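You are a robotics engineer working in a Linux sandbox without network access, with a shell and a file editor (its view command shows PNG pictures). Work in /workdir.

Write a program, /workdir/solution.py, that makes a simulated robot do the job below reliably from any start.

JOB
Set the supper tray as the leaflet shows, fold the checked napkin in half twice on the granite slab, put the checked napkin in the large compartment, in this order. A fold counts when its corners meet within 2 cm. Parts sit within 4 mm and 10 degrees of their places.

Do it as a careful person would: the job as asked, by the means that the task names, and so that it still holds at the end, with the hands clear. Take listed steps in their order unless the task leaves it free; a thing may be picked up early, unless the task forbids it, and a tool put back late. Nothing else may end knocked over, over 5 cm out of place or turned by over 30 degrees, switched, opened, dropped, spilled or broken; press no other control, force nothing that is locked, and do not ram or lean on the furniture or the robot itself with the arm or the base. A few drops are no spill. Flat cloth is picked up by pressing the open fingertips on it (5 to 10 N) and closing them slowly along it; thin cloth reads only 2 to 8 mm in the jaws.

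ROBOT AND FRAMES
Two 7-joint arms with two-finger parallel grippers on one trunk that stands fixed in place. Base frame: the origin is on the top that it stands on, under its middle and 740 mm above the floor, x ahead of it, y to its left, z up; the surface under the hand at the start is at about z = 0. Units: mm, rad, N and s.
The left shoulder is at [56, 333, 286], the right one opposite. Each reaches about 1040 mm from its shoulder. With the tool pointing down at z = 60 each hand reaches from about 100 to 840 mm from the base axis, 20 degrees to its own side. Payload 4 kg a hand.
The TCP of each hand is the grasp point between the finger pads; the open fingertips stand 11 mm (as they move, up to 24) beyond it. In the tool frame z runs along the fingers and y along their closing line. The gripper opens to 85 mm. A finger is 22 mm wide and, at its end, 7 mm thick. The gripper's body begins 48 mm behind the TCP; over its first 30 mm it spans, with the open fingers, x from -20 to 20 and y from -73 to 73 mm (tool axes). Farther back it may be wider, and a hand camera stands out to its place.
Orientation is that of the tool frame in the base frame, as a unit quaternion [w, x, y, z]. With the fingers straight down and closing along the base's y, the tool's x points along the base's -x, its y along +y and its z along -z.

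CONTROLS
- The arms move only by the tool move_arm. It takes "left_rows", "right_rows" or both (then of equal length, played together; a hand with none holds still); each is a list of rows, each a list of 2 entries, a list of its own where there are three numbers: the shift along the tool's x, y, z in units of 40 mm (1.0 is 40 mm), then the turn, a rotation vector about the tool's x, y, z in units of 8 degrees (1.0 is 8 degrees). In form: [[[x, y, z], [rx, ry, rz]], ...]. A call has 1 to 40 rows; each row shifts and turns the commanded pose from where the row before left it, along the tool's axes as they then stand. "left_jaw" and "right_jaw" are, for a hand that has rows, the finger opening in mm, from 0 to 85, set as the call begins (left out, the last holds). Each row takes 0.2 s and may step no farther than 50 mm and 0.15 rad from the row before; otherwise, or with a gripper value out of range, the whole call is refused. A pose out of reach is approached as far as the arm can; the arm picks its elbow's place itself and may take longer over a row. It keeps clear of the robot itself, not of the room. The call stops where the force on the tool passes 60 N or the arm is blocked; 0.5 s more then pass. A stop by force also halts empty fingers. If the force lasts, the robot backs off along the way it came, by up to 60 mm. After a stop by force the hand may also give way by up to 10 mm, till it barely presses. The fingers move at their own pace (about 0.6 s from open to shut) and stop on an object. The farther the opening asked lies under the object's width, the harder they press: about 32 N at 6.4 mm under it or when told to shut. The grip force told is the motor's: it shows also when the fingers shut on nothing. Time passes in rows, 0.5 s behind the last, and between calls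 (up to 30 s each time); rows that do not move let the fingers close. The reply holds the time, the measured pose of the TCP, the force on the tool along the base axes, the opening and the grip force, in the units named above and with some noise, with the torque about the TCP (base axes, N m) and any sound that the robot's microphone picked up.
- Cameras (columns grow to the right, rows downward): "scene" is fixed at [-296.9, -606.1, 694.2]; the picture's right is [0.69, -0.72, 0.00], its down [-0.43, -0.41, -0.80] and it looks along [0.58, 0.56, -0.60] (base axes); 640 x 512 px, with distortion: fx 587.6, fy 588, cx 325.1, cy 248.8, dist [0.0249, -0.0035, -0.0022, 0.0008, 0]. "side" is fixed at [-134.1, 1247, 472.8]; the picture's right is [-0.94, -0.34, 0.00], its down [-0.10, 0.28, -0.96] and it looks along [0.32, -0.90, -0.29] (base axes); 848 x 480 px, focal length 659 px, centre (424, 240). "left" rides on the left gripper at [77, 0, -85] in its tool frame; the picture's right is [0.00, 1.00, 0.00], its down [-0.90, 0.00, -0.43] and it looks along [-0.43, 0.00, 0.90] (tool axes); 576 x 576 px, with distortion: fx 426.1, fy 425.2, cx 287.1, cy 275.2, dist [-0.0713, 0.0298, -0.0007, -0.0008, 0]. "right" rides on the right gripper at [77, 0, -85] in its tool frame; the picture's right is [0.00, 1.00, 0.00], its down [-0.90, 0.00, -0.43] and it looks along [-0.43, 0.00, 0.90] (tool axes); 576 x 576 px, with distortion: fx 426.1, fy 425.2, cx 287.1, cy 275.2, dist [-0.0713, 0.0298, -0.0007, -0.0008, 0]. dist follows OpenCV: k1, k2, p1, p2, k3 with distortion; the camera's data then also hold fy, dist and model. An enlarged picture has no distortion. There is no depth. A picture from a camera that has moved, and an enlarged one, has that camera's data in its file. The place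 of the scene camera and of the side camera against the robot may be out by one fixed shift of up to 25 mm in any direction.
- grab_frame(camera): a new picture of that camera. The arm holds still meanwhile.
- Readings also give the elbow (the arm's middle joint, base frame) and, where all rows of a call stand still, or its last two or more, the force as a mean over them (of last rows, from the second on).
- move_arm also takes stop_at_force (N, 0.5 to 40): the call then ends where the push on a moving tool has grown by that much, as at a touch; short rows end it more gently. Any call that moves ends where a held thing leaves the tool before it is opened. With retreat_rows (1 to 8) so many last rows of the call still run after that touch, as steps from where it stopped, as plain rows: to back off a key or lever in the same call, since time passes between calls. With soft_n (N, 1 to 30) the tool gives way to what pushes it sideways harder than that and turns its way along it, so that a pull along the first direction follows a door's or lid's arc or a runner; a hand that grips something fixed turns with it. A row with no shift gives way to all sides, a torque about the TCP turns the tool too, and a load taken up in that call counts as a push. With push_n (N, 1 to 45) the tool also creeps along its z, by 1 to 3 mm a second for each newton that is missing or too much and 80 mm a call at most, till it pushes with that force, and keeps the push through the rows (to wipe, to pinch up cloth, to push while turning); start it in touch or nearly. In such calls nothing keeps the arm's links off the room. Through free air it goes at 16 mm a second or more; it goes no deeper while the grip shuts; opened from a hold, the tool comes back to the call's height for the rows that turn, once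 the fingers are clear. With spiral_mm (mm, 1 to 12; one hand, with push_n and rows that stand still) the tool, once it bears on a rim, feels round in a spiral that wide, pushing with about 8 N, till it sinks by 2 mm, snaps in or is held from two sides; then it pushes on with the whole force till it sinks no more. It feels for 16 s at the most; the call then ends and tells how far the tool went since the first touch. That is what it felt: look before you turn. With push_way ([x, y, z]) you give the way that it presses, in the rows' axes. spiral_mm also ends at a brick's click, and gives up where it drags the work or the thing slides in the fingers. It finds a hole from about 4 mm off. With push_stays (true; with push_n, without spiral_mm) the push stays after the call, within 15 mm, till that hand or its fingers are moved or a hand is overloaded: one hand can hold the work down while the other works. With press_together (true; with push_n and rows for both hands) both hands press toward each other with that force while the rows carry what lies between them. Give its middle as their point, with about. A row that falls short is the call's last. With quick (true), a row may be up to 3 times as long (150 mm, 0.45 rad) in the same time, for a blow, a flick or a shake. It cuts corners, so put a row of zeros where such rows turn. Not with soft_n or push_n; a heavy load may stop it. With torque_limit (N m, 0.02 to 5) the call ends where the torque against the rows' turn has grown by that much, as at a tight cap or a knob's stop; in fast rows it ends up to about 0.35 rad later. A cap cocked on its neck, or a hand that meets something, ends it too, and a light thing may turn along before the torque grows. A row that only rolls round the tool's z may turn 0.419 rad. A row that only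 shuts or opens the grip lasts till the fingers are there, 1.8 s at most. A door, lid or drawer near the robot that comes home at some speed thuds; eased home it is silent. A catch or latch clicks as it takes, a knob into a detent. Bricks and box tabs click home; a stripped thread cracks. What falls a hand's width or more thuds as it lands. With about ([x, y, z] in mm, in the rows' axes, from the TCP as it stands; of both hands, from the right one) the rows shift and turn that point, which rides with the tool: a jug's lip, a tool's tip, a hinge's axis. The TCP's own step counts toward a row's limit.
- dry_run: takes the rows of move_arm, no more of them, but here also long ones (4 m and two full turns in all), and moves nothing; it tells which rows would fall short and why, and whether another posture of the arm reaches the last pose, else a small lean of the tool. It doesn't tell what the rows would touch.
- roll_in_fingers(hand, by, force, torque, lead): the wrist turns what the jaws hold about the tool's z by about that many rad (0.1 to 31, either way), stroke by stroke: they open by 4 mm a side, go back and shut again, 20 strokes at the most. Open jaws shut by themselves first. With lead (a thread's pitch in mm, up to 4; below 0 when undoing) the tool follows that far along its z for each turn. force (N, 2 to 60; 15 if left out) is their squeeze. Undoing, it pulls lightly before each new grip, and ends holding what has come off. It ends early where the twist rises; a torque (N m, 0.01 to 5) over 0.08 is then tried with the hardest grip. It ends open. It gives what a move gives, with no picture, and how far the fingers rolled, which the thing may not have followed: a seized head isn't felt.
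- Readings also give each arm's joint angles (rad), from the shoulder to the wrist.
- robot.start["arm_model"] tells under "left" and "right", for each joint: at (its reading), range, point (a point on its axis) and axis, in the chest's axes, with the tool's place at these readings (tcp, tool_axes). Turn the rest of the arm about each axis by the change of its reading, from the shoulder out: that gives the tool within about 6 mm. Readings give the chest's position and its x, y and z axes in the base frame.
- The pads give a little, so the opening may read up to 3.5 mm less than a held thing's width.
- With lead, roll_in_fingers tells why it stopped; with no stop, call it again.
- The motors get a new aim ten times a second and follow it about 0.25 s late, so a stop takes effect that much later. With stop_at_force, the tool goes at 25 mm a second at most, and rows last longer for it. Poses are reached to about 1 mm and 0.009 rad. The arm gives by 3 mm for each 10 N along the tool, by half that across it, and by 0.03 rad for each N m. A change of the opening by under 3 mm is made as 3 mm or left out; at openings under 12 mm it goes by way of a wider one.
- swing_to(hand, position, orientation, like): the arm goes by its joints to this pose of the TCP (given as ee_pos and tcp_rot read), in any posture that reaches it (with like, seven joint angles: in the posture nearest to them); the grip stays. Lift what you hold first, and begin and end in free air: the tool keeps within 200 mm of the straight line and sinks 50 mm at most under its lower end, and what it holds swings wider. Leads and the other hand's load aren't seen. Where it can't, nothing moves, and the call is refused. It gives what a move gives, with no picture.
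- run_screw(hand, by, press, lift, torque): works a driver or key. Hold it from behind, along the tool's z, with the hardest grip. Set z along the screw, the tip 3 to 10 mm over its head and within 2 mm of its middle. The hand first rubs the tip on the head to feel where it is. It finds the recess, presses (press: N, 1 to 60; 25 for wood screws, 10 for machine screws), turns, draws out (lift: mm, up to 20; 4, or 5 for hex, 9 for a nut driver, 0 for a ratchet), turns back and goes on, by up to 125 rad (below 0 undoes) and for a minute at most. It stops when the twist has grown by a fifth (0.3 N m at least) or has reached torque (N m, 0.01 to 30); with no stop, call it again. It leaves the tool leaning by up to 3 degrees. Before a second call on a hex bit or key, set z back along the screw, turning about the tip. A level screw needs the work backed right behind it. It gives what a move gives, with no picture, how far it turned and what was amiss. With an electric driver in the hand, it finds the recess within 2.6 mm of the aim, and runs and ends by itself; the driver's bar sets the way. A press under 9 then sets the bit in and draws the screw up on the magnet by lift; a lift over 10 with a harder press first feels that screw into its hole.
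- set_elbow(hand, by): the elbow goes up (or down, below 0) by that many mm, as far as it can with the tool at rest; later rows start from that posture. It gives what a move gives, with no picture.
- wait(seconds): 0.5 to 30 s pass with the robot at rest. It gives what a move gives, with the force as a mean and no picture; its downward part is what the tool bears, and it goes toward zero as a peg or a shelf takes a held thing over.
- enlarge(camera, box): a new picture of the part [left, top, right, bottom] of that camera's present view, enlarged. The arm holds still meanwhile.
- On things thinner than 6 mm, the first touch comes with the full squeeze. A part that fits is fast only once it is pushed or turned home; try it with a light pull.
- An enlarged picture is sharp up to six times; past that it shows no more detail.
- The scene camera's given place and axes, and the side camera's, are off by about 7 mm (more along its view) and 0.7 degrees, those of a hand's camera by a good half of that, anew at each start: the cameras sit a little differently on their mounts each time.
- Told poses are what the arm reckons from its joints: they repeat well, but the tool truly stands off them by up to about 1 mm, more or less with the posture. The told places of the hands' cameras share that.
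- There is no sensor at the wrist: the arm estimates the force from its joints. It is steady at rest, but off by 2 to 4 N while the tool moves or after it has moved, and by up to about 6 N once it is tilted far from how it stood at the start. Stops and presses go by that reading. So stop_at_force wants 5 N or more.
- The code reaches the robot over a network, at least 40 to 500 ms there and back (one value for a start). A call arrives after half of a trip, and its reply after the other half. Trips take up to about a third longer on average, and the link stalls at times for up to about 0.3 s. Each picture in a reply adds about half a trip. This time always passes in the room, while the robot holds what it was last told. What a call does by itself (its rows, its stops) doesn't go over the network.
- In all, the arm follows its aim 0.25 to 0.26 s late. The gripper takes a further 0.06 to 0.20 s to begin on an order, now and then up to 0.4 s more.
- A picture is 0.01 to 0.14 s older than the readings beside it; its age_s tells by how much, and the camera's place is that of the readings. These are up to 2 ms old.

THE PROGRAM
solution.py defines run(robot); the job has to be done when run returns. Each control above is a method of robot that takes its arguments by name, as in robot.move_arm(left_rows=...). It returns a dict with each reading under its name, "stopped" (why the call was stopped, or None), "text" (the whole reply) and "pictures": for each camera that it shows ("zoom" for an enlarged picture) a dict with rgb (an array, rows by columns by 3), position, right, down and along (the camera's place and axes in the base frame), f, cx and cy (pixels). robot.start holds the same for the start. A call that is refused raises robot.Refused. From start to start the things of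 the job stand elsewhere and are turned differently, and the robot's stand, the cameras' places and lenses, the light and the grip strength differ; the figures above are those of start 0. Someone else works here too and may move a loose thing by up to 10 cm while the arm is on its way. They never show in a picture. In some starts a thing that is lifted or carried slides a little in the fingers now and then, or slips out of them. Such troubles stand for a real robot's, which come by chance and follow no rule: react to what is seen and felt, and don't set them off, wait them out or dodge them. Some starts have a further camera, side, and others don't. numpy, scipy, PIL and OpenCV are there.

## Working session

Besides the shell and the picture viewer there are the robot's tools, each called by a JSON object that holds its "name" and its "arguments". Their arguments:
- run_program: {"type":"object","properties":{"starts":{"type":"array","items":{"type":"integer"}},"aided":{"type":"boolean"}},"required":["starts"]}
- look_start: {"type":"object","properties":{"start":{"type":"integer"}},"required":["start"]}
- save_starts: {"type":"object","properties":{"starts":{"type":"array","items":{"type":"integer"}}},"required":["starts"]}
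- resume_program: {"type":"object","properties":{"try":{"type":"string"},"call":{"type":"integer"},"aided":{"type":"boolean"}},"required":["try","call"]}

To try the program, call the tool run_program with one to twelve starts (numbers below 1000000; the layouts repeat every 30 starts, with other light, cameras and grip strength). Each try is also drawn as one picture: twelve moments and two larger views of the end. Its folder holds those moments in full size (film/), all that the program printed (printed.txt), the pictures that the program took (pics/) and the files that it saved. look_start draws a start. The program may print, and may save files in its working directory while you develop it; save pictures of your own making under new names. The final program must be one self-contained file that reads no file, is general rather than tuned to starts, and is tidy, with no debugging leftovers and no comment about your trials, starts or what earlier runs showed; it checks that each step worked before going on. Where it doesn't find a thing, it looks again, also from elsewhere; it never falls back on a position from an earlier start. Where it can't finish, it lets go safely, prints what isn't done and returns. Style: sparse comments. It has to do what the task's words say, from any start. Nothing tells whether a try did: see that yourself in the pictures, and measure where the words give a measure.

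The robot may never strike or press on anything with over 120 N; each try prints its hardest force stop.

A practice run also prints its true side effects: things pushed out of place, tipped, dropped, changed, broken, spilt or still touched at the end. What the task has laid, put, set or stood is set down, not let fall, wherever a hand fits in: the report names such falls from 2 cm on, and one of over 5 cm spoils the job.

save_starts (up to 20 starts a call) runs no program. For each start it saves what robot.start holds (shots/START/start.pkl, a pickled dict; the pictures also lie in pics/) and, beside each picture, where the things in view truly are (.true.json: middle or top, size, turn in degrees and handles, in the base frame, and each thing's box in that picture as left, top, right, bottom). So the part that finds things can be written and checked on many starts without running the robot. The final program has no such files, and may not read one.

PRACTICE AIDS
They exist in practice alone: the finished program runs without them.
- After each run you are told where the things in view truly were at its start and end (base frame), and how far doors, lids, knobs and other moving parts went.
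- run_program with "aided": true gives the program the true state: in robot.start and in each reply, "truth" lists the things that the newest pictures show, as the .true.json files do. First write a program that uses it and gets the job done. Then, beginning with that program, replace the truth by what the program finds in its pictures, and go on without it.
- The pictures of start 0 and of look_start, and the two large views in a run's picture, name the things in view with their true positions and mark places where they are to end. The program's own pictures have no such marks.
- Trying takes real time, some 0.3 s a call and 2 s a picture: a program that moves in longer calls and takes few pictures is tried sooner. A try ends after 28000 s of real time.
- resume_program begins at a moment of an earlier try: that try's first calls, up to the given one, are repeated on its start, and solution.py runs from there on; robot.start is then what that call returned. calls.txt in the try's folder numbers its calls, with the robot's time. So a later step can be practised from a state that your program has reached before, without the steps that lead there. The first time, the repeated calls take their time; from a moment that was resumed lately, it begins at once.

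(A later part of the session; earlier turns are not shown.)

```bash
cd /workdir; ls; ls dev tmp; wc -l dev/*.py; cat dev/a_motion.py
```

```text
dev
pics
runs
shots
solution.py
start0
tmp
dev:
a_motion.py
b_view.py
c_cloth.py
kin_test.py
x1.py
x10.py
x11.py
x12.py
x13.py
x14.py
x15.py
x16.py
x17.py
x18.py
x19.py
x2.py
x3.py
x4.py
x5.py
x6.py
x7.py
x8.py
x9.py
xl.py
xlib.py
xm.py
xn.py

tmp:
an19.py
build.sh
crop.py
log.txt
m1.png
m2.png
m3.png
mk.sh
mk2.sh
mk_start3960
mk_start3961
mk_start3962
mk_start3963
mk_start3967
mk_start3973
mk_start3983
mk_start4323
mk_start4413
mk_start4443
mk_start4473
mk_start4503
mk_start4533
mk_start4563
mk_start4593
mk_start4623
mk_start4683
mk_start4713
mk_start4743
mk_start4773
mk_start4803
mk_start4833
mk_start4863
mk_start4893
mk_start4923
mk_start4953
mk_start4983
mk_start5013
mk_start5040
mk_start5070
mk_start5100
mk_start5130
mk_start5160
mk_start5191
mk_start5223
mk_start5253
mk_start5283
mk_start5311
mk_start5343
mk_start5371
mock.py
mont.py
mounts.pkl
r1.txt
r2.txt
reach.py
runm.py
s2.sh
s3.sh
s4.sh
sum.sh
t.py
t1.py
t2.py
t3.py
t4.py
t5.py
tab.py
trays.pkl
vl.py
vl2.py
   365 dev/a_motion.py
   123 dev/b_view.py
    66 dev/c_cloth.py
    39 dev/kin_test.py
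    38 dev/x1.py
    69 dev/x10.py
    54 dev/x11.py
    57 dev/x12.py
    54 dev/x13.py
    44 dev/x14.py
    60 dev/x15.py
    66 dev/x16.py
    70 dev/x17.py
    66 dev/x18.py
    64 dev/x19.py
    23 dev/x2.py
    15 dev/x3.py
    15 dev/x4.py
    20 dev/x5.py
    26 dev/x6.py
    31 dev/x7.py
    37 dev/x8.py
    30 dev/x9.py
   192 dev/xl.py
    91 dev/xlib.py
    49 dev/xm.py
   130 dev/xn.py
  1894 total
from functools import lru_cache
from itertools import product

import cv2
import numpy as np
from scipy import ndimage
from scipy.optimize import least_squares
from scipy.spatial.transform import Rotation

UP = np.array([0.0, 0.0, 1.0])
TOOL_DOWN = np.diag([-1.0, 1.0, -1.0])
STILL = [[0.0, 0.0, 0.0], [0.0, 0.0, 0.0]]
TIP = 24.0  # closed fingertips beyond the TCP
CAMERA = np.array([77.0, 0.0, -85.0])
CAMERA_AXES = Rotation.from_matrix(np.array([[0, 1, 0], [-0.903, 0, -0.43], [-0.43, 0, 0.903]]).T).as_matrix()

# The tray in its own frame: x runs toward the rings, y toward the largest of them.
TRAY = (165.0, 140.0, 18.0)
TRAY_FLOOR, RING_TOP = 6.0, 16.2
RINGS = {"cup": (105.0, 88.0, 36.4), "dish": (105.0, 5.0, 27.0),
         "salt": (86.0, -58.0, 22.5), "pepper": (128.0, -105.0, 22.5)}
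SLAB_TOP = 8.0


class Trouble(Exception):
    """A step that did not work out."""


def unit(v):
    v = np.asarray(v, float)
    return v / max(np.linalg.norm(v), 1e-9)


def norm(v):
    return float(np.linalg.norm(v))


def at(xy, z):
    return np.array([xy[0], xy[1], z], float)


def heading(v):
    return float(np.degrees(np.arctan2(v[1], v[0])))


def way(degrees):
    return np.array([np.cos(np.radians(degrees)), np.sin(np.radians(degrees)), 0.0])


def wrap(degrees):
    return (degrees + 180.0) % 360.0 - 180.0


def turn(axis, degrees):
    return Rotation.from_rotvec(unit(axis) * np.radians(degrees)).as_matrix()


def tool(yaw, pitch=0.0):
    """Fingers down with the camera facing `yaw`; pitch swings the fingertips that way."""
    return turn(UP, yaw) @ turn([0, -1, 0], pitch) @ TOOL_DOWN


def reach_of_tips(gap):
    return float(np.interp(gap, [0, 20, 40, 60, 85], [23.7, 23.9, 21.9, 18.5, 10.6]))


def disc(radius):
    return cv2.getStructuringElement(cv2.MORPH_ELLIPSE, (2 * radius + 1,) * 2)


def hand_boxes(gap):
    """Fingers, linkage, palm, camera and wrist as boxes in the tool frame."""
    tip, half = reach_of_tips(gap), gap / 2
    finger = [((-11, 11), (half, half + 7.5), (tip - 17, tip)),
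              ((-12, 12), (half, half + 19), (tip - 42, tip - 17)),
              ((-19, 19), (half * 0.6, 46 + half * 0.64), (-80, tip - 42))]
    mirrored = [(x, (-y[1], -y[0]), z) for x, y, z in finger]
    return finger + mirrored + [((-32, 32), (-42, 42), (-150, -58)), ((45, 112), (-28, 28), (-135, -68)),
                                ((-46, 46), (-46, 46), (-350, -150)), ((40, 90), (-46, 46), (-190, -140))]


@lru_cache(maxsize=None)
def hand_points(gap):
    points = []
    for box in hand_boxes(gap):
        step = 8 if box[2][1] > -20 else 14 if box[2][1] > -50 else 28
        lines = [np.linspace(a, b, int(np.ceil((b - a) / step)) + 1) for a, b in box]
        points += [p for p in product(*lines) if any(v in ends for v, ends in zip(p, box))]
    return np.array(points)


def subdivide(pose, poses, step, twist=0.13):
    """The poses with enough others between them to keep each step short."""
    p0, r0 = pose
    out = []
    for p1, r1 in poses:
        rot = Rotation.from_matrix(r0.T @ r1).as_rotvec()
        n = int(max(1, np.ceil(norm(p1 - p0) / step), np.ceil(norm(rot) / twist)))
        between = Rotation.from_rotvec(np.arange(1, n + 1)[:, None] / n * rot).as_matrix()
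        out += [(p0 + (p1 - p0) * (i + 1) / n, r0 @ between[i]) for i in range(n)]
        p0, r0 = p1, r1
    return out


class Room:
    """What the hands have to keep clear of."""

    def __init__(self):
        self.posts = {}
        self.leaflets = []
        self.tray = None

    def distance(self, points, spare=()):
        x, y, z = points[..., 0], points[..., 1], points[..., 2]
        found = [np.maximum(np.hypot(x, y) - 75, z - 150)]
        for name, (place, radius, top) in self.posts.items():
            if name not in spare:
                found.append(np.maximum(np.hypot(x - place[0], y - place[1]) - radius, z - top))
        for foot, yaw, half in self.leaflets:
            back, aside = (points - foot) @ way(yaw), np.abs((points - foot) @ way(yaw + 90))
            found += [np.maximum.reduce([0.44 * z - 0.9 * back, aside - half, z - 268]) - 6, 185 - back]
        if self.tray is not None and "tray" not in spare:
            local = np.abs((points - at(self.tray, 0)) @ turn(UP, self.tray[2]))
            found.append(np.maximum.reduce([local[..., 0] - TRAY[0], local[..., 1] - TRAY[1], z - TRAY[2]]))
        if "table" not in spare:
            found.append(z - 11)
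        return np.minimum.reduce(found)

    def clearance(self, poses, gap, spare=(), load=None):
        shape = hand_points(int(np.ceil(gap / 5) * 5))
        shape = shape if load is None else np.vstack([shape, load])
        return min(float(self.distance(shape @ r.T + p, spare).min()) for p, r in poses)


class Chain:
    """Kinematics of one arm, for many postures at once."""

    def __init__(self, start, side):
        model = start["arm_model"][side]
        origin, chest = np.array(start["chest position"]), np.array(start["chest axes"])
        self.rest = np.array(model["at"])
        self.limits = np.array(model["range"])
        self.points = np.array(model["point"]) @ chest + origin
        self.axes = np.array([unit(a) for a in model["axis"]]) @ chest
        self.tcp = np.array(model["tcp"]) @ chest + origin
        self.frame = Rotation.from_matrix((np.array(model["tool_axes"]) @ chest).T).as_matrix()
        self.skews = [np.cross(np.eye(3), a) for a in self.axes]
        self.base = self.points[0]

    def forward(self, q):
        r, t = np.tile(np.eye(3), (len(q), 1, 1)), np.zeros((len(q), 3))
        points, axes = np.zeros((2, len(q), 7, 3))
        for i, k in enumerate(self.skews):
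            points[:, i], axes[:, i] = r @ self.points[i] + t, r @ self.axes[i]
            d = (q[:, i] - self.rest[i])[:, None, None]
            r = r @ (np.eye(3) + np.sin(d) * k + (1 - np.cos(d)) * (k @ k))
            t = points[:, i] - r @ self.points[i]
        return r @ self.tcp + t, r @ self.frame, points, axes

    def approach(self, q, pose, rounds):
        """Least joint motion toward a pose, as the arm's own controller goes."""
        for i in range(rounds + 1):
            p, r, points, axes = self.forward(q)
            error = np.hstack([(pose[0] - p) / 300,
                               Rotation.from_matrix(pose[1] @ r.transpose(0, 2, 1)).as_rotvec()])
            if i == rounds:
                return q, np.linalg.norm(error, axis=1) * 300, points
            jac = np.concatenate([np.cross(axes, p[:, None] - points) / 300, axes], axis=2)
            gram = jac.transpose(0, 2, 1) @ jac + 1e-4 * np.eye(6)
            dq = (jac @ np.linalg.solve(gram, error[..., None]))[..., 0]
            q = q + dq / np.maximum(1, np.abs(dq).max(axis=1, keepdims=True) / 0.4)

    def strain(self, q, miss, points):
        """0 for an easy posture; 1 and more is not to be used."""
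        room = np.minimum(q - self.limits[:, 0], self.limits[:, 1] - q)
        room[:, 3] = np.minimum(room[:, 3], (q[:, 3] - 0.25) / 2)
        tight = np.array([0.35, 0.25, 0.35, 0.03, 0.35, 0.08, 0.35])
        easy = np.array([0.9, 0.8, 0.9, 0.14, 0.9, 0.3, 0.8])
        joints = np.clip((easy - room) / (easy - tight), 0, None).max(axis=1)
        elbow = np.clip((520 - points[:, 3, 2]) / 260, 0, None)
        return np.maximum.reduce([joints, elbow, np.clip(miss / 2 - 0.5, 0, None)])

    def postures(self, pose):
        wrist = pose[0] - 310 * pose[1][:, 2] - self.base
        lean = heading(np.cross(self.axes[1], UP))
        q1 = self.rest[0] + np.radians(wrap(heading(wrist) - lean)) * np.sign(self.axes[0, 2])
        seeds = np.array([[q1 + 0.5 * s * k, 0.6, s, 1.6, 0.0, q6, q7] for s, k in
                          ((0, 0), (0.7, 1), (0.7, -1), (-0.7, 1), (-0.7, -1))
                          for q6 in (0.9, -0.4) for q7 in (-1.5, 1.5)])
        q, miss, points = self.approach(seeds, pose, 22)
        q = np.radians(wrap(np.degrees(q)))
        return q[(self.strain(q, miss, points) < 1) & (q[:, 1] > -0.6)]

    def follow(self, q, poses, spare=0):
        """The worst strain on the way through the poses but the first few, from each posture in q."""
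        worst = np.zeros(len(q))
        for i, pose in enumerate(poses):
            before = q
            q, miss, points = self.approach(q, pose, 2)
            if i < min(spare, len(poses) - 1):
                continue
            jump = np.clip(np.abs(q - before).max(axis=1) / 0.35 - 1, 0, None)
            worst = np.maximum.reduce([worst, self.strain(q, miss, points), jump])
            if worst.min() >= 1:
                break
        return worst

    def plan(self, poses, near):
        """The posture from which the poses are followed best, and its strain."""
        q = self.postures(poses[0])
        if not len(q):
            return None, np.inf
        strain = self.follow(q, subdivide(poses[0], poses, 40))
        rank = strain + 0.02 * np.linalg.norm(q - near, axis=1) + 0.08 * np.abs(q[:, 2]) + 9 * (strain >= 1)
        best = int(np.argmin(rank))
        return q[best], float(strain[best])


class Hand:
    """One arm with its gripper and camera."""

    def __init__(self, robot, readings, room, side):
        self.robot, self.readings, self.room, self.side = robot, readings, room, side
        self.chain = Chain(robot.start, side)
        self.mount = np.zeros(6)

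    def read(self, name):
        return np.array(self.readings[f"{self.side}_{name}"], float)

    @property
    def pose(self):
        w, x, y, z = self.read("tcp_rot")
        return self.read("ee_pos"), Rotation.from_quat([x, y, z, w]).as_matrix()

    @property
    def joints(self):
        return self.read("joint angles")

    @property
    def gap(self):
        return float(self.read("finger_gap"))

    def call(self, control, **arguments):
        reply = getattr(self.robot, control)(**arguments)
        self.readings.update(reply)
        return reply

    def rows(self, rows, jaw=None, **options):
        if jaw is not None:
            options[f"{self.side}_jaw"] = float(np.clip(jaw, 0, 85))
        return self.call("move_arm", **{f"{self.side}_rows": rows}, **options)

    def stay(self, count=1, **options):
        return self.rows([STILL] * count, **options)

    def move(self, poses, step=40.0, settle=0, **options):
        """Through the poses in straight lines; returns why it was stopped, or None."""
        p0, r0 = self.pose
        rows = []
        for p, r in subdivide((p0, r0), poses, step):
            spin = np.degrees(Rotation.from_matrix(r0.T @ r).as_rotvec())
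            rows.append([(r0.T @ (p - p0) / 40).tolist(), (spin / 8).tolist()])
            p0, r0 = p, r
        rows += [STILL] * settle
        for i in range(0, len(rows), 40):
            reply = self.rows(rows[i:i + 40], **options)
            if reply["stopped"]:
                return reply["stopped"]
            if "out of reach" in reply["text"] and norm(self.pose[0] - p0) > 4:
                return "out of reach"
        return None

    def swing(self, pose, q):
        x, y, z, w = Rotation.from_matrix(pose[1]).as_quat()
        return self.call("swing_to", hand=self.side, position=pose[0].tolist(),
                         orientation=[w, x, y, z], like=q.tolist())

    def polar(self, pose):
        """A pose as seen from the arm's base: bearing, radius, height, yaw and lean."""
        p, r = pose
        bearing = heading(p - self.chain.base)
        r = turn(UP, -bearing) @ r
        lean = unit(np.cross(r[:, 2], UP)) * np.degrees(np.arccos(np.clip(-r[2, 2], -1, 1)))
        yaw = heading((turn(lean, -norm(lean)) @ r)[:, 0])
        return np.array([bearing, norm((p - self.chain.base)[:2]), p[2], yaw, lean[0], lean[1]])

    def cartesian(self, polar):
        bearing, radius, z, yaw, *lean = polar
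        return (at(self.chain.base + radius * way(bearing), z),
                turn(UP, bearing) @ turn([*lean, 0], norm(lean)) @ tool(yaw + 180))

    def arc(self, a, b):
        count = int(np.abs((b - a) / [8, 80, 80, 20, 12, 12]).max()) + 1
        return [self.cartesian(a + (b - a) * i / count) for i in range(count + 1)]

    def travel(self, poses, jaw=None):
        """Takes the empty hand to the first pose, in a posture that can follow the others."""
        gap = max(self.gap, jaw or 0)
        here, there = self.polar(self.pose), self.polar(poses[0])
        limit = np.clip(self.chain.plan(poses, self.joints)[1] + 0.15, 0.6, 0.97)

        def raised(polar, z, inward=False):
            radius = np.clip(polar[1], 340, 480) if inward else polar[1]
            return np.array([polar[0], radius, max(z, polar[2]), polar[3], *(polar[4:] * (not inward))])

        def free(path):
            ends = min(self.room.clearance([pose], gap) for pose in (path[0], path[-1]))
            return self.room.clearance(subdivide(path[0], path, 30), gap) > min(15, ends - 2)

        out = [self.pose] + self.arc(raised(here, min(here[2] + 70, 190)), raised(here, 350, True))
        back = self.arc(raised(there, 350, True), raised(there, min(there[2] + 70, 190))) + poses[:1]
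        paths = [[self.pose] + self.arc(raised(here, z), raised(there, z)) + poses[:1] for z in (100, 150, 230, 330)]
        paths.append(out + self.arc(raised(here, 350, True), raised(there, 350, True)) + back)
        for path in paths:
            steps = subdivide(path[0], path + poses[1:], 40)
            if free(path) and self.chain.follow(self.joints[None], steps, 3)[0] < limit:
                break
        else:
            q, strain = self.chain.plan(back + poses[1:], self.joints)
            if strain >= 1:
                back = [(at(poses[0][0], max(poses[0][0][2], 200)), poses[0][1]), poses[0]]
                q, strain = self.chain.plan(back + poses[1:], self.joints)
            if q is None or not free(back) or not free(out):
                raise Trouble("no free way for the arm")
            self.move(out)
            try:
                self.swing(back[0], q)
            except self.robot.Refused as error:
                raise Trouble("the arm can't swing there") from error
            path = back
        stop = self.move(path, step=45, jaw=jaw)
        if stop:
            raise Trouble(f"the arm was stopped on its way: {stop}")

    def easiest(self, options, gap, spare=(), margin=4.0):
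        """Of (cost, poses, ...) options the best one that is free and in reach, or None."""
        best, least = None, np.inf
        for option in sorted(options, key=lambda o: o[0]):
            if option[0] >= least:
                break
            if self.room.clearance(option[1], gap, spare) > margin:
                strain = self.chain.plan(option[1], self.joints)[1]
                if strain < 0.95 and option[0] + max(strain - 0.3, 0) < least:
                    best, least = option, option[0] + max(strain - 0.3, 0)
        return best

    def picture(self):
        return View(self.call("grab_frame", camera=self.side)["pictures"][self.side], self.mount, self.gap)

    def look_at(self, target, distance, yaws=range(0, 360, 30), leans=(0, 12, 25, 40), raise_by=12.0):
        """A picture with the target above the fingers, from as nearly overhead as can be."""
        aside = np.cross(UP, unit(at(target - self.chain.base, 0)))
        options = []
        for yaw, lean, sign in product(yaws, leans, (-1, 1)):
            if lean or sign > 0:
                tilt = turn(aside, sign * lean)
                r = tilt @ tool(yaw, raise_by - 25.5)
                p = target + distance * tilt[:, 2] - r @ CAMERA
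                spin = abs(self.polar((p, r))[3] - self.polar(self.pose)[3])
                options.append((lean / 60 + spin / 900, [(p, r)]))
        best = self.easiest(options, 85, margin=22)
        if best is None:
            raise Trouble("no place to look from")
        self.travel(best[1], jaw=85)
        return self.picture()
```

```bash
cd /workdir; cat dev/b_view.py dev/c_cloth.py
```

```text
class View:
    """A picture with the place and the lens of its camera."""

    def __init__(self, picture, mount=None, gap=None):
        self.rgb = np.ascontiguousarray(picture["rgb"], np.uint8)
        axes = np.array([picture["right"], picture["down"], picture["along"]], float)
        self.told = np.array(picture["position"], float), Rotation.from_matrix(axes.T).as_matrix()
        self.focal = np.array([picture["f"], picture.get("fy", picture["f"])], float)
        self.centre = np.array([picture["cx"], picture["cy"]], float) - 0.5
        self.dist = np.array(picture.get("dist", np.zeros(5)), float)
        self.seat(np.zeros(6) if mount is None else mount)
        self.free = np.ones(self.rgb.shape[:2], np.uint8)
        if gap is not None:
            for box in hand_boxes(gap)[:7]:
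                corners = (np.array(list(product(*box))) - CAMERA) @ CAMERA_AXES
                pixels = self.project(corners @ self.axes.T + self.position)
                cv2.fillConvexPoly(self.free, cv2.convexHull(pixels.astype(np.int32)), 0)
            self.free = cv2.erode(self.free, np.ones((25, 25), np.uint8))

    def seat(self, mount):
        """Corrects the told place by a shift and a turn (degrees) in the camera's axes."""
        self.position = self.told[0] + self.told[1] @ mount[:3]
        self.axes = self.told[1] @ Rotation.from_rotvec(np.radians(mount[3:])).as_matrix()

    def project(self, points):
        local = (np.asarray(points, float) - self.position) @ self.axes
        xy = local[..., :2] / np.maximum(local[..., 2:], 1.0)
        x, y = xy[..., 0], xy[..., 1]
        r2 = np.minimum(x * x + y * y, 1.6)
        k1, k2, p1, p2, k3 = self.dist
        radial = 1 + r2 * (k1 + r2 * (k2 + r2 * k3))
        bent = np.stack([x * radial + 2 * p1 * x * y + p2 * (r2 + 2 * x * x),
                         y * radial + 2 * p2 * x * y + p1 * (r2 + 2 * y * y)], axis=-1)
        return np.clip(bent * self.focal + self.centre, -9999, 9999)

    def rays(self, pixels):
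        flat = ((np.asarray(pixels, float) - self.centre) / self.focal).reshape(-1, 1, 2)
        xy = cv2.undistortPoints(flat, np.eye(3), self.dist).reshape(np.shape(pixels))
        return np.concatenate([xy, np.ones_like(xy[..., :1])], axis=-1) @ self.axes.T

    def locate(self, pixels, z):
        """Where the pixels' rays meet the level z."""
        rays = self.rays(pixels)
        return self.position + rays * ((z - self.position[2]) / np.minimum(rays[..., 2:], -1e-3))

    def sample(self, points, image=None):
        image = self.rgb if image is None else image
        pixels = self.project(points).astype(np.float32)
        return cv2.remap(image, pixels[..., 0], pixels[..., 1], cv2.INTER_LINEAR)

    def colours(self, blur=0.6):
        return cv2.GaussianBlur(self.rgb.astype(np.float32), (0, 0), blur) + 1


def grid(centre, yaw, half, step=1.0):
    """Points on the level of `centre`; rows run along `yaw`, columns across it."""
    a, b = (np.arange(-h, h + step / 2, step) for h in np.broadcast_to(half, 2))
    return centre + a[:, None, None] * way(yaw) + b[None, :, None] * way(yaw + 90)


def find_edges(view, image, points, normals, reach):
    """Where `image` falls most steeply along each normal: pixels, their normals, steepness."""
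    pixels = view.project(points)
    tangents = view.project(points + np.cross(UP, normals)) - pixels
    across = tangents[:, ::-1] * [1, -1] / np.maximum(np.linalg.norm(tangents, axis=1), 1e-6)[:, None]
    across *= np.sign(np.sum((view.project(points + normals) - pixels) * across, axis=1))[:, None]
    steps = np.arange(-reach - 2, reach + 2.1, 0.5)
    line = (pixels[:, None] + steps[:, None] * across[:, None]).astype(np.float32)
    seen, profile = (cv2.remap(i, line[..., 0], line[..., 1], cv2.INTER_LINEAR) for i in (view.free, image))
    fall = -2 * ndimage.gaussian_filter1d(profile, 1.5, order=1, axis=1, mode="nearest")
    best = np.argmax((fall * (1 - 0.4 * (steps / (reach + 1)) ** 2))[:, 3:-3], axis=1) + 3
    a, b, c = (fall[np.arange(len(best)), best + k] for k in (-1, 0, 1))
    offset = steps[best] + 0.5 * np.clip(0.5 * (a - c) / np.minimum(a - 2 * b + c, -1e-6), -1, 1)
    return pixels + offset[:, None] * across, across, b * seen.all(axis=1)


def tray_edges():
    """Top edges of the rim and the rings, their outward normals and which side is light."""
    edges = []
    for sign, t in product((1, -1), np.linspace(-0.95, 0.95, 30)):
        edges.append([sign * TRAY[0], t * TRAY[1], TRAY[2], sign, 0, 0, -1])
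        edges.append([t * TRAY[0], sign * TRAY[1], TRAY[2], 0, sign, 0, -1])
    for (x, y, radius), angle in product(RINGS.values(), range(0, 360, 10)):
        edges.append([*(at((x, y), RING_TOP) + radius * way(angle)), *way(angle), 1])
        edges.append([*(at((x, y), RING_TOP) + (radius - 4.3) * way(angle)), *-way(angle), 1])
    edges = np.array(edges)
    return edges[:, :3], edges[:, 3:6], edges[:, 6:]


def fit_tray(views, place, mount, calibrate, reaches=(14, 8, 5, 3, 2)):
    """The tray's (x, y, yaw), the camera's seat on its mount, and the share of edges met."""
    points, normals, light = tray_edges()
    images = []
    for view in views:
        rgb = view.colours()
        images.append((rgb[..., 1] - 0.8 * rgb[..., 2]) * 2 / np.percentile(rgb[view.free > 0, 1], 70))

    def placed(x):
        for view in views:
            view.seat(x[3:] if calibrate else mount)
        return points @ turn(UP, x[2]).T + at(x, 0)

    def misses(x):
        world = placed(x)
        parts = [np.sum((view.project(world[use]) - pixels) * across, axis=1)
                 for view, (use, pixels, across) in zip(views, found)]
        return np.concatenate(parts + ([x[3:] / [1.5, 1.5, 1.5, 0.15, 0.15, 0.15]] if calibrate else []))

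    x = np.concatenate([place, mount]) if calibrate else np.array(place, float)
    for reach in reaches:
        world, outward, found, expected = placed(x), normals @ turn(UP, x[2]).T, [], 0
        for view, image in zip(views, images):
            pixels, across, steep = find_edges(view, image, world, outward * light, reach)
            bare = (np.sum((world - view.position) * outward, axis=1) > 0) & (steep != 0)
            use = bare & (steep > 0.035)
            expected += bare.sum()
            found.append((use, pixels[use], across[use]))
        if sum(f[0].sum() for f in found) < 40:
            return np.array(place, float), mount, 0.0
        x = least_squares(misses, x, loss="soft_l1" if reach > 5 else "cauchy", f_scale=reach / 4, max_nfev=15).x
    return x[:3], x[3:] if calibrate else mount, float(np.sum(np.abs(misses(x)) < 1.3) / expected)


class Outline:
    """The napkin's outline: four sides, each a curve round a rectangle."""

    def __init__(self, centre, yaw, sides):
        self.sides = sides
        self.corners = []
        for k in range(4):
            (a, b), (c, d) = sides[k][[-8, -1]], sides[(k + 1) % 4][[7, 0]]
            ahead, back = unit(unit(b - a) + way(yaw + 90 * k + 90)), unit(unit(d - c) + way(yaw + 90 * k))
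            self.corners.append(b + ahead * np.linalg.solve(np.array([ahead[:2], -back[:2]]).T, (d - b)[:2])[0])
        self.corners = np.array(self.corners)
        self.centre, self.yaw = centre, yaw
        self.points = np.concatenate([np.vstack([s, c]) for s, c in zip(sides, self.corners)])
        self.size = np.array([np.median(sides[k] @ way(yaw + 90 * k)) - np.median(sides[k + 2] @ way(yaw + 90 * k))
                              for k in (0, 1)])

    def edge(self, near, inward):
        """The point of the outline that lies in line with `near` along `inward`."""
        side = self.sides[int(np.round(wrap(heading(-inward) - self.yaw) / 90)) % 4]
        aside = np.abs((side - near) @ np.cross(UP, inward))
        return near + inward * np.mean((side[aside < aside.min() + 9] - near) @ inward)


def see_napkin(view, near, half=270):
    """The outline of the checked cloth near a point, or None."""
    points = grid(near, 0, half)
    rgb, free = view.sample(points, view.colours(0.9)), view.sample(points, view.free) > 0
    red, green, blue = np.moveaxis(rgb + 1, -1, 0)
    checks = ((red - 2 * green + blue) / (red + green + blue) > 0.22) & (red > 1.9 * green) & (red > 40) & free
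    checks = cv2.morphologyEx(checks.astype(np.uint8), cv2.MORPH_OPEN, disc(2))
    count, labels = cv2.connectedComponents(cv2.dilate(checks, disc(15)))
    if count < 2:
        return None
    cloth = checks * (labels == 1 + np.argmax(np.bincount(labels[checks > 0])[1:]))
    if cloth.sum() < 1500:
        return None
    middle, size, yaw = cv2.minAreaRect(points[cloth > 0][:, :2].astype(np.float32))
    centre, size = at(middle, near[2]), np.array(size) / 2

    # A colour table learnt inside and outside the red checks tells cloth from ground.
    hull = cv2.fillConvexPoly(np.zeros_like(checks), cv2.convexHull(cv2.findNonZero(cloth)), 1)
    away = cv2.distanceTransform(1 - hull, cv2.DIST_L2, 3)
    shade = np.log(rgb + 1)
    cells = np.stack([(shade[..., 0] - shade[..., 1]) * 30 + 8, (shade[..., 1] - shade[..., 2]) * 30 + 12,
                      shade[..., 1] * 9 - 15], axis=-1)
    cells = np.ravel_multi_index(tuple(np.moveaxis(cells.astype(int), -1, 0)), (64, 40, 40), mode="clip")
    inside, outside = (ndimage.gaussian_filter(np.bincount(cells[m], minlength=102400).reshape(64, 40, 40)
                                               / max(m.sum(), 1), 1.0).ravel()
                       for m in ((hull > 0) & free, (away > 14) & (away < 45) & free))
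    vote = ((inside - outside) / (inside + outside + 2e-6))[cells].astype(np.float32) * free

    sides, seen = [], []
    for k in range(4):
        out, depth, length = yaw + 90 * k, size[k % 2], size[1 - k % 2]
        band = grid(centre + (depth - 10) * way(out), out, (36, max(length - 12, 12)))
        cell = (band - points[0, 0]).astype(np.float32)
        votes = cv2.remap(vote, cell[..., 1], cell[..., 0], cv2.INTER_LINEAR)
        gain = ndimage.gaussian_filter1d(np.cumsum(votes, axis=0), 7, axis=1, mode="nearest")
        best = ndimage.gaussian_filter1d(np.argmax(gain, axis=0) + 0.5, 4, mode="nearest")
        sides.append((band[0] + best[:, None] * way(out))[::3])
        seen.append(view.sample((sides[-1] + 4 * way(out))[None], view.free).mean())
    outline = Outline(centre, yaw, sides)
    outline.whole = min(seen) > 0.9
    return outline
```

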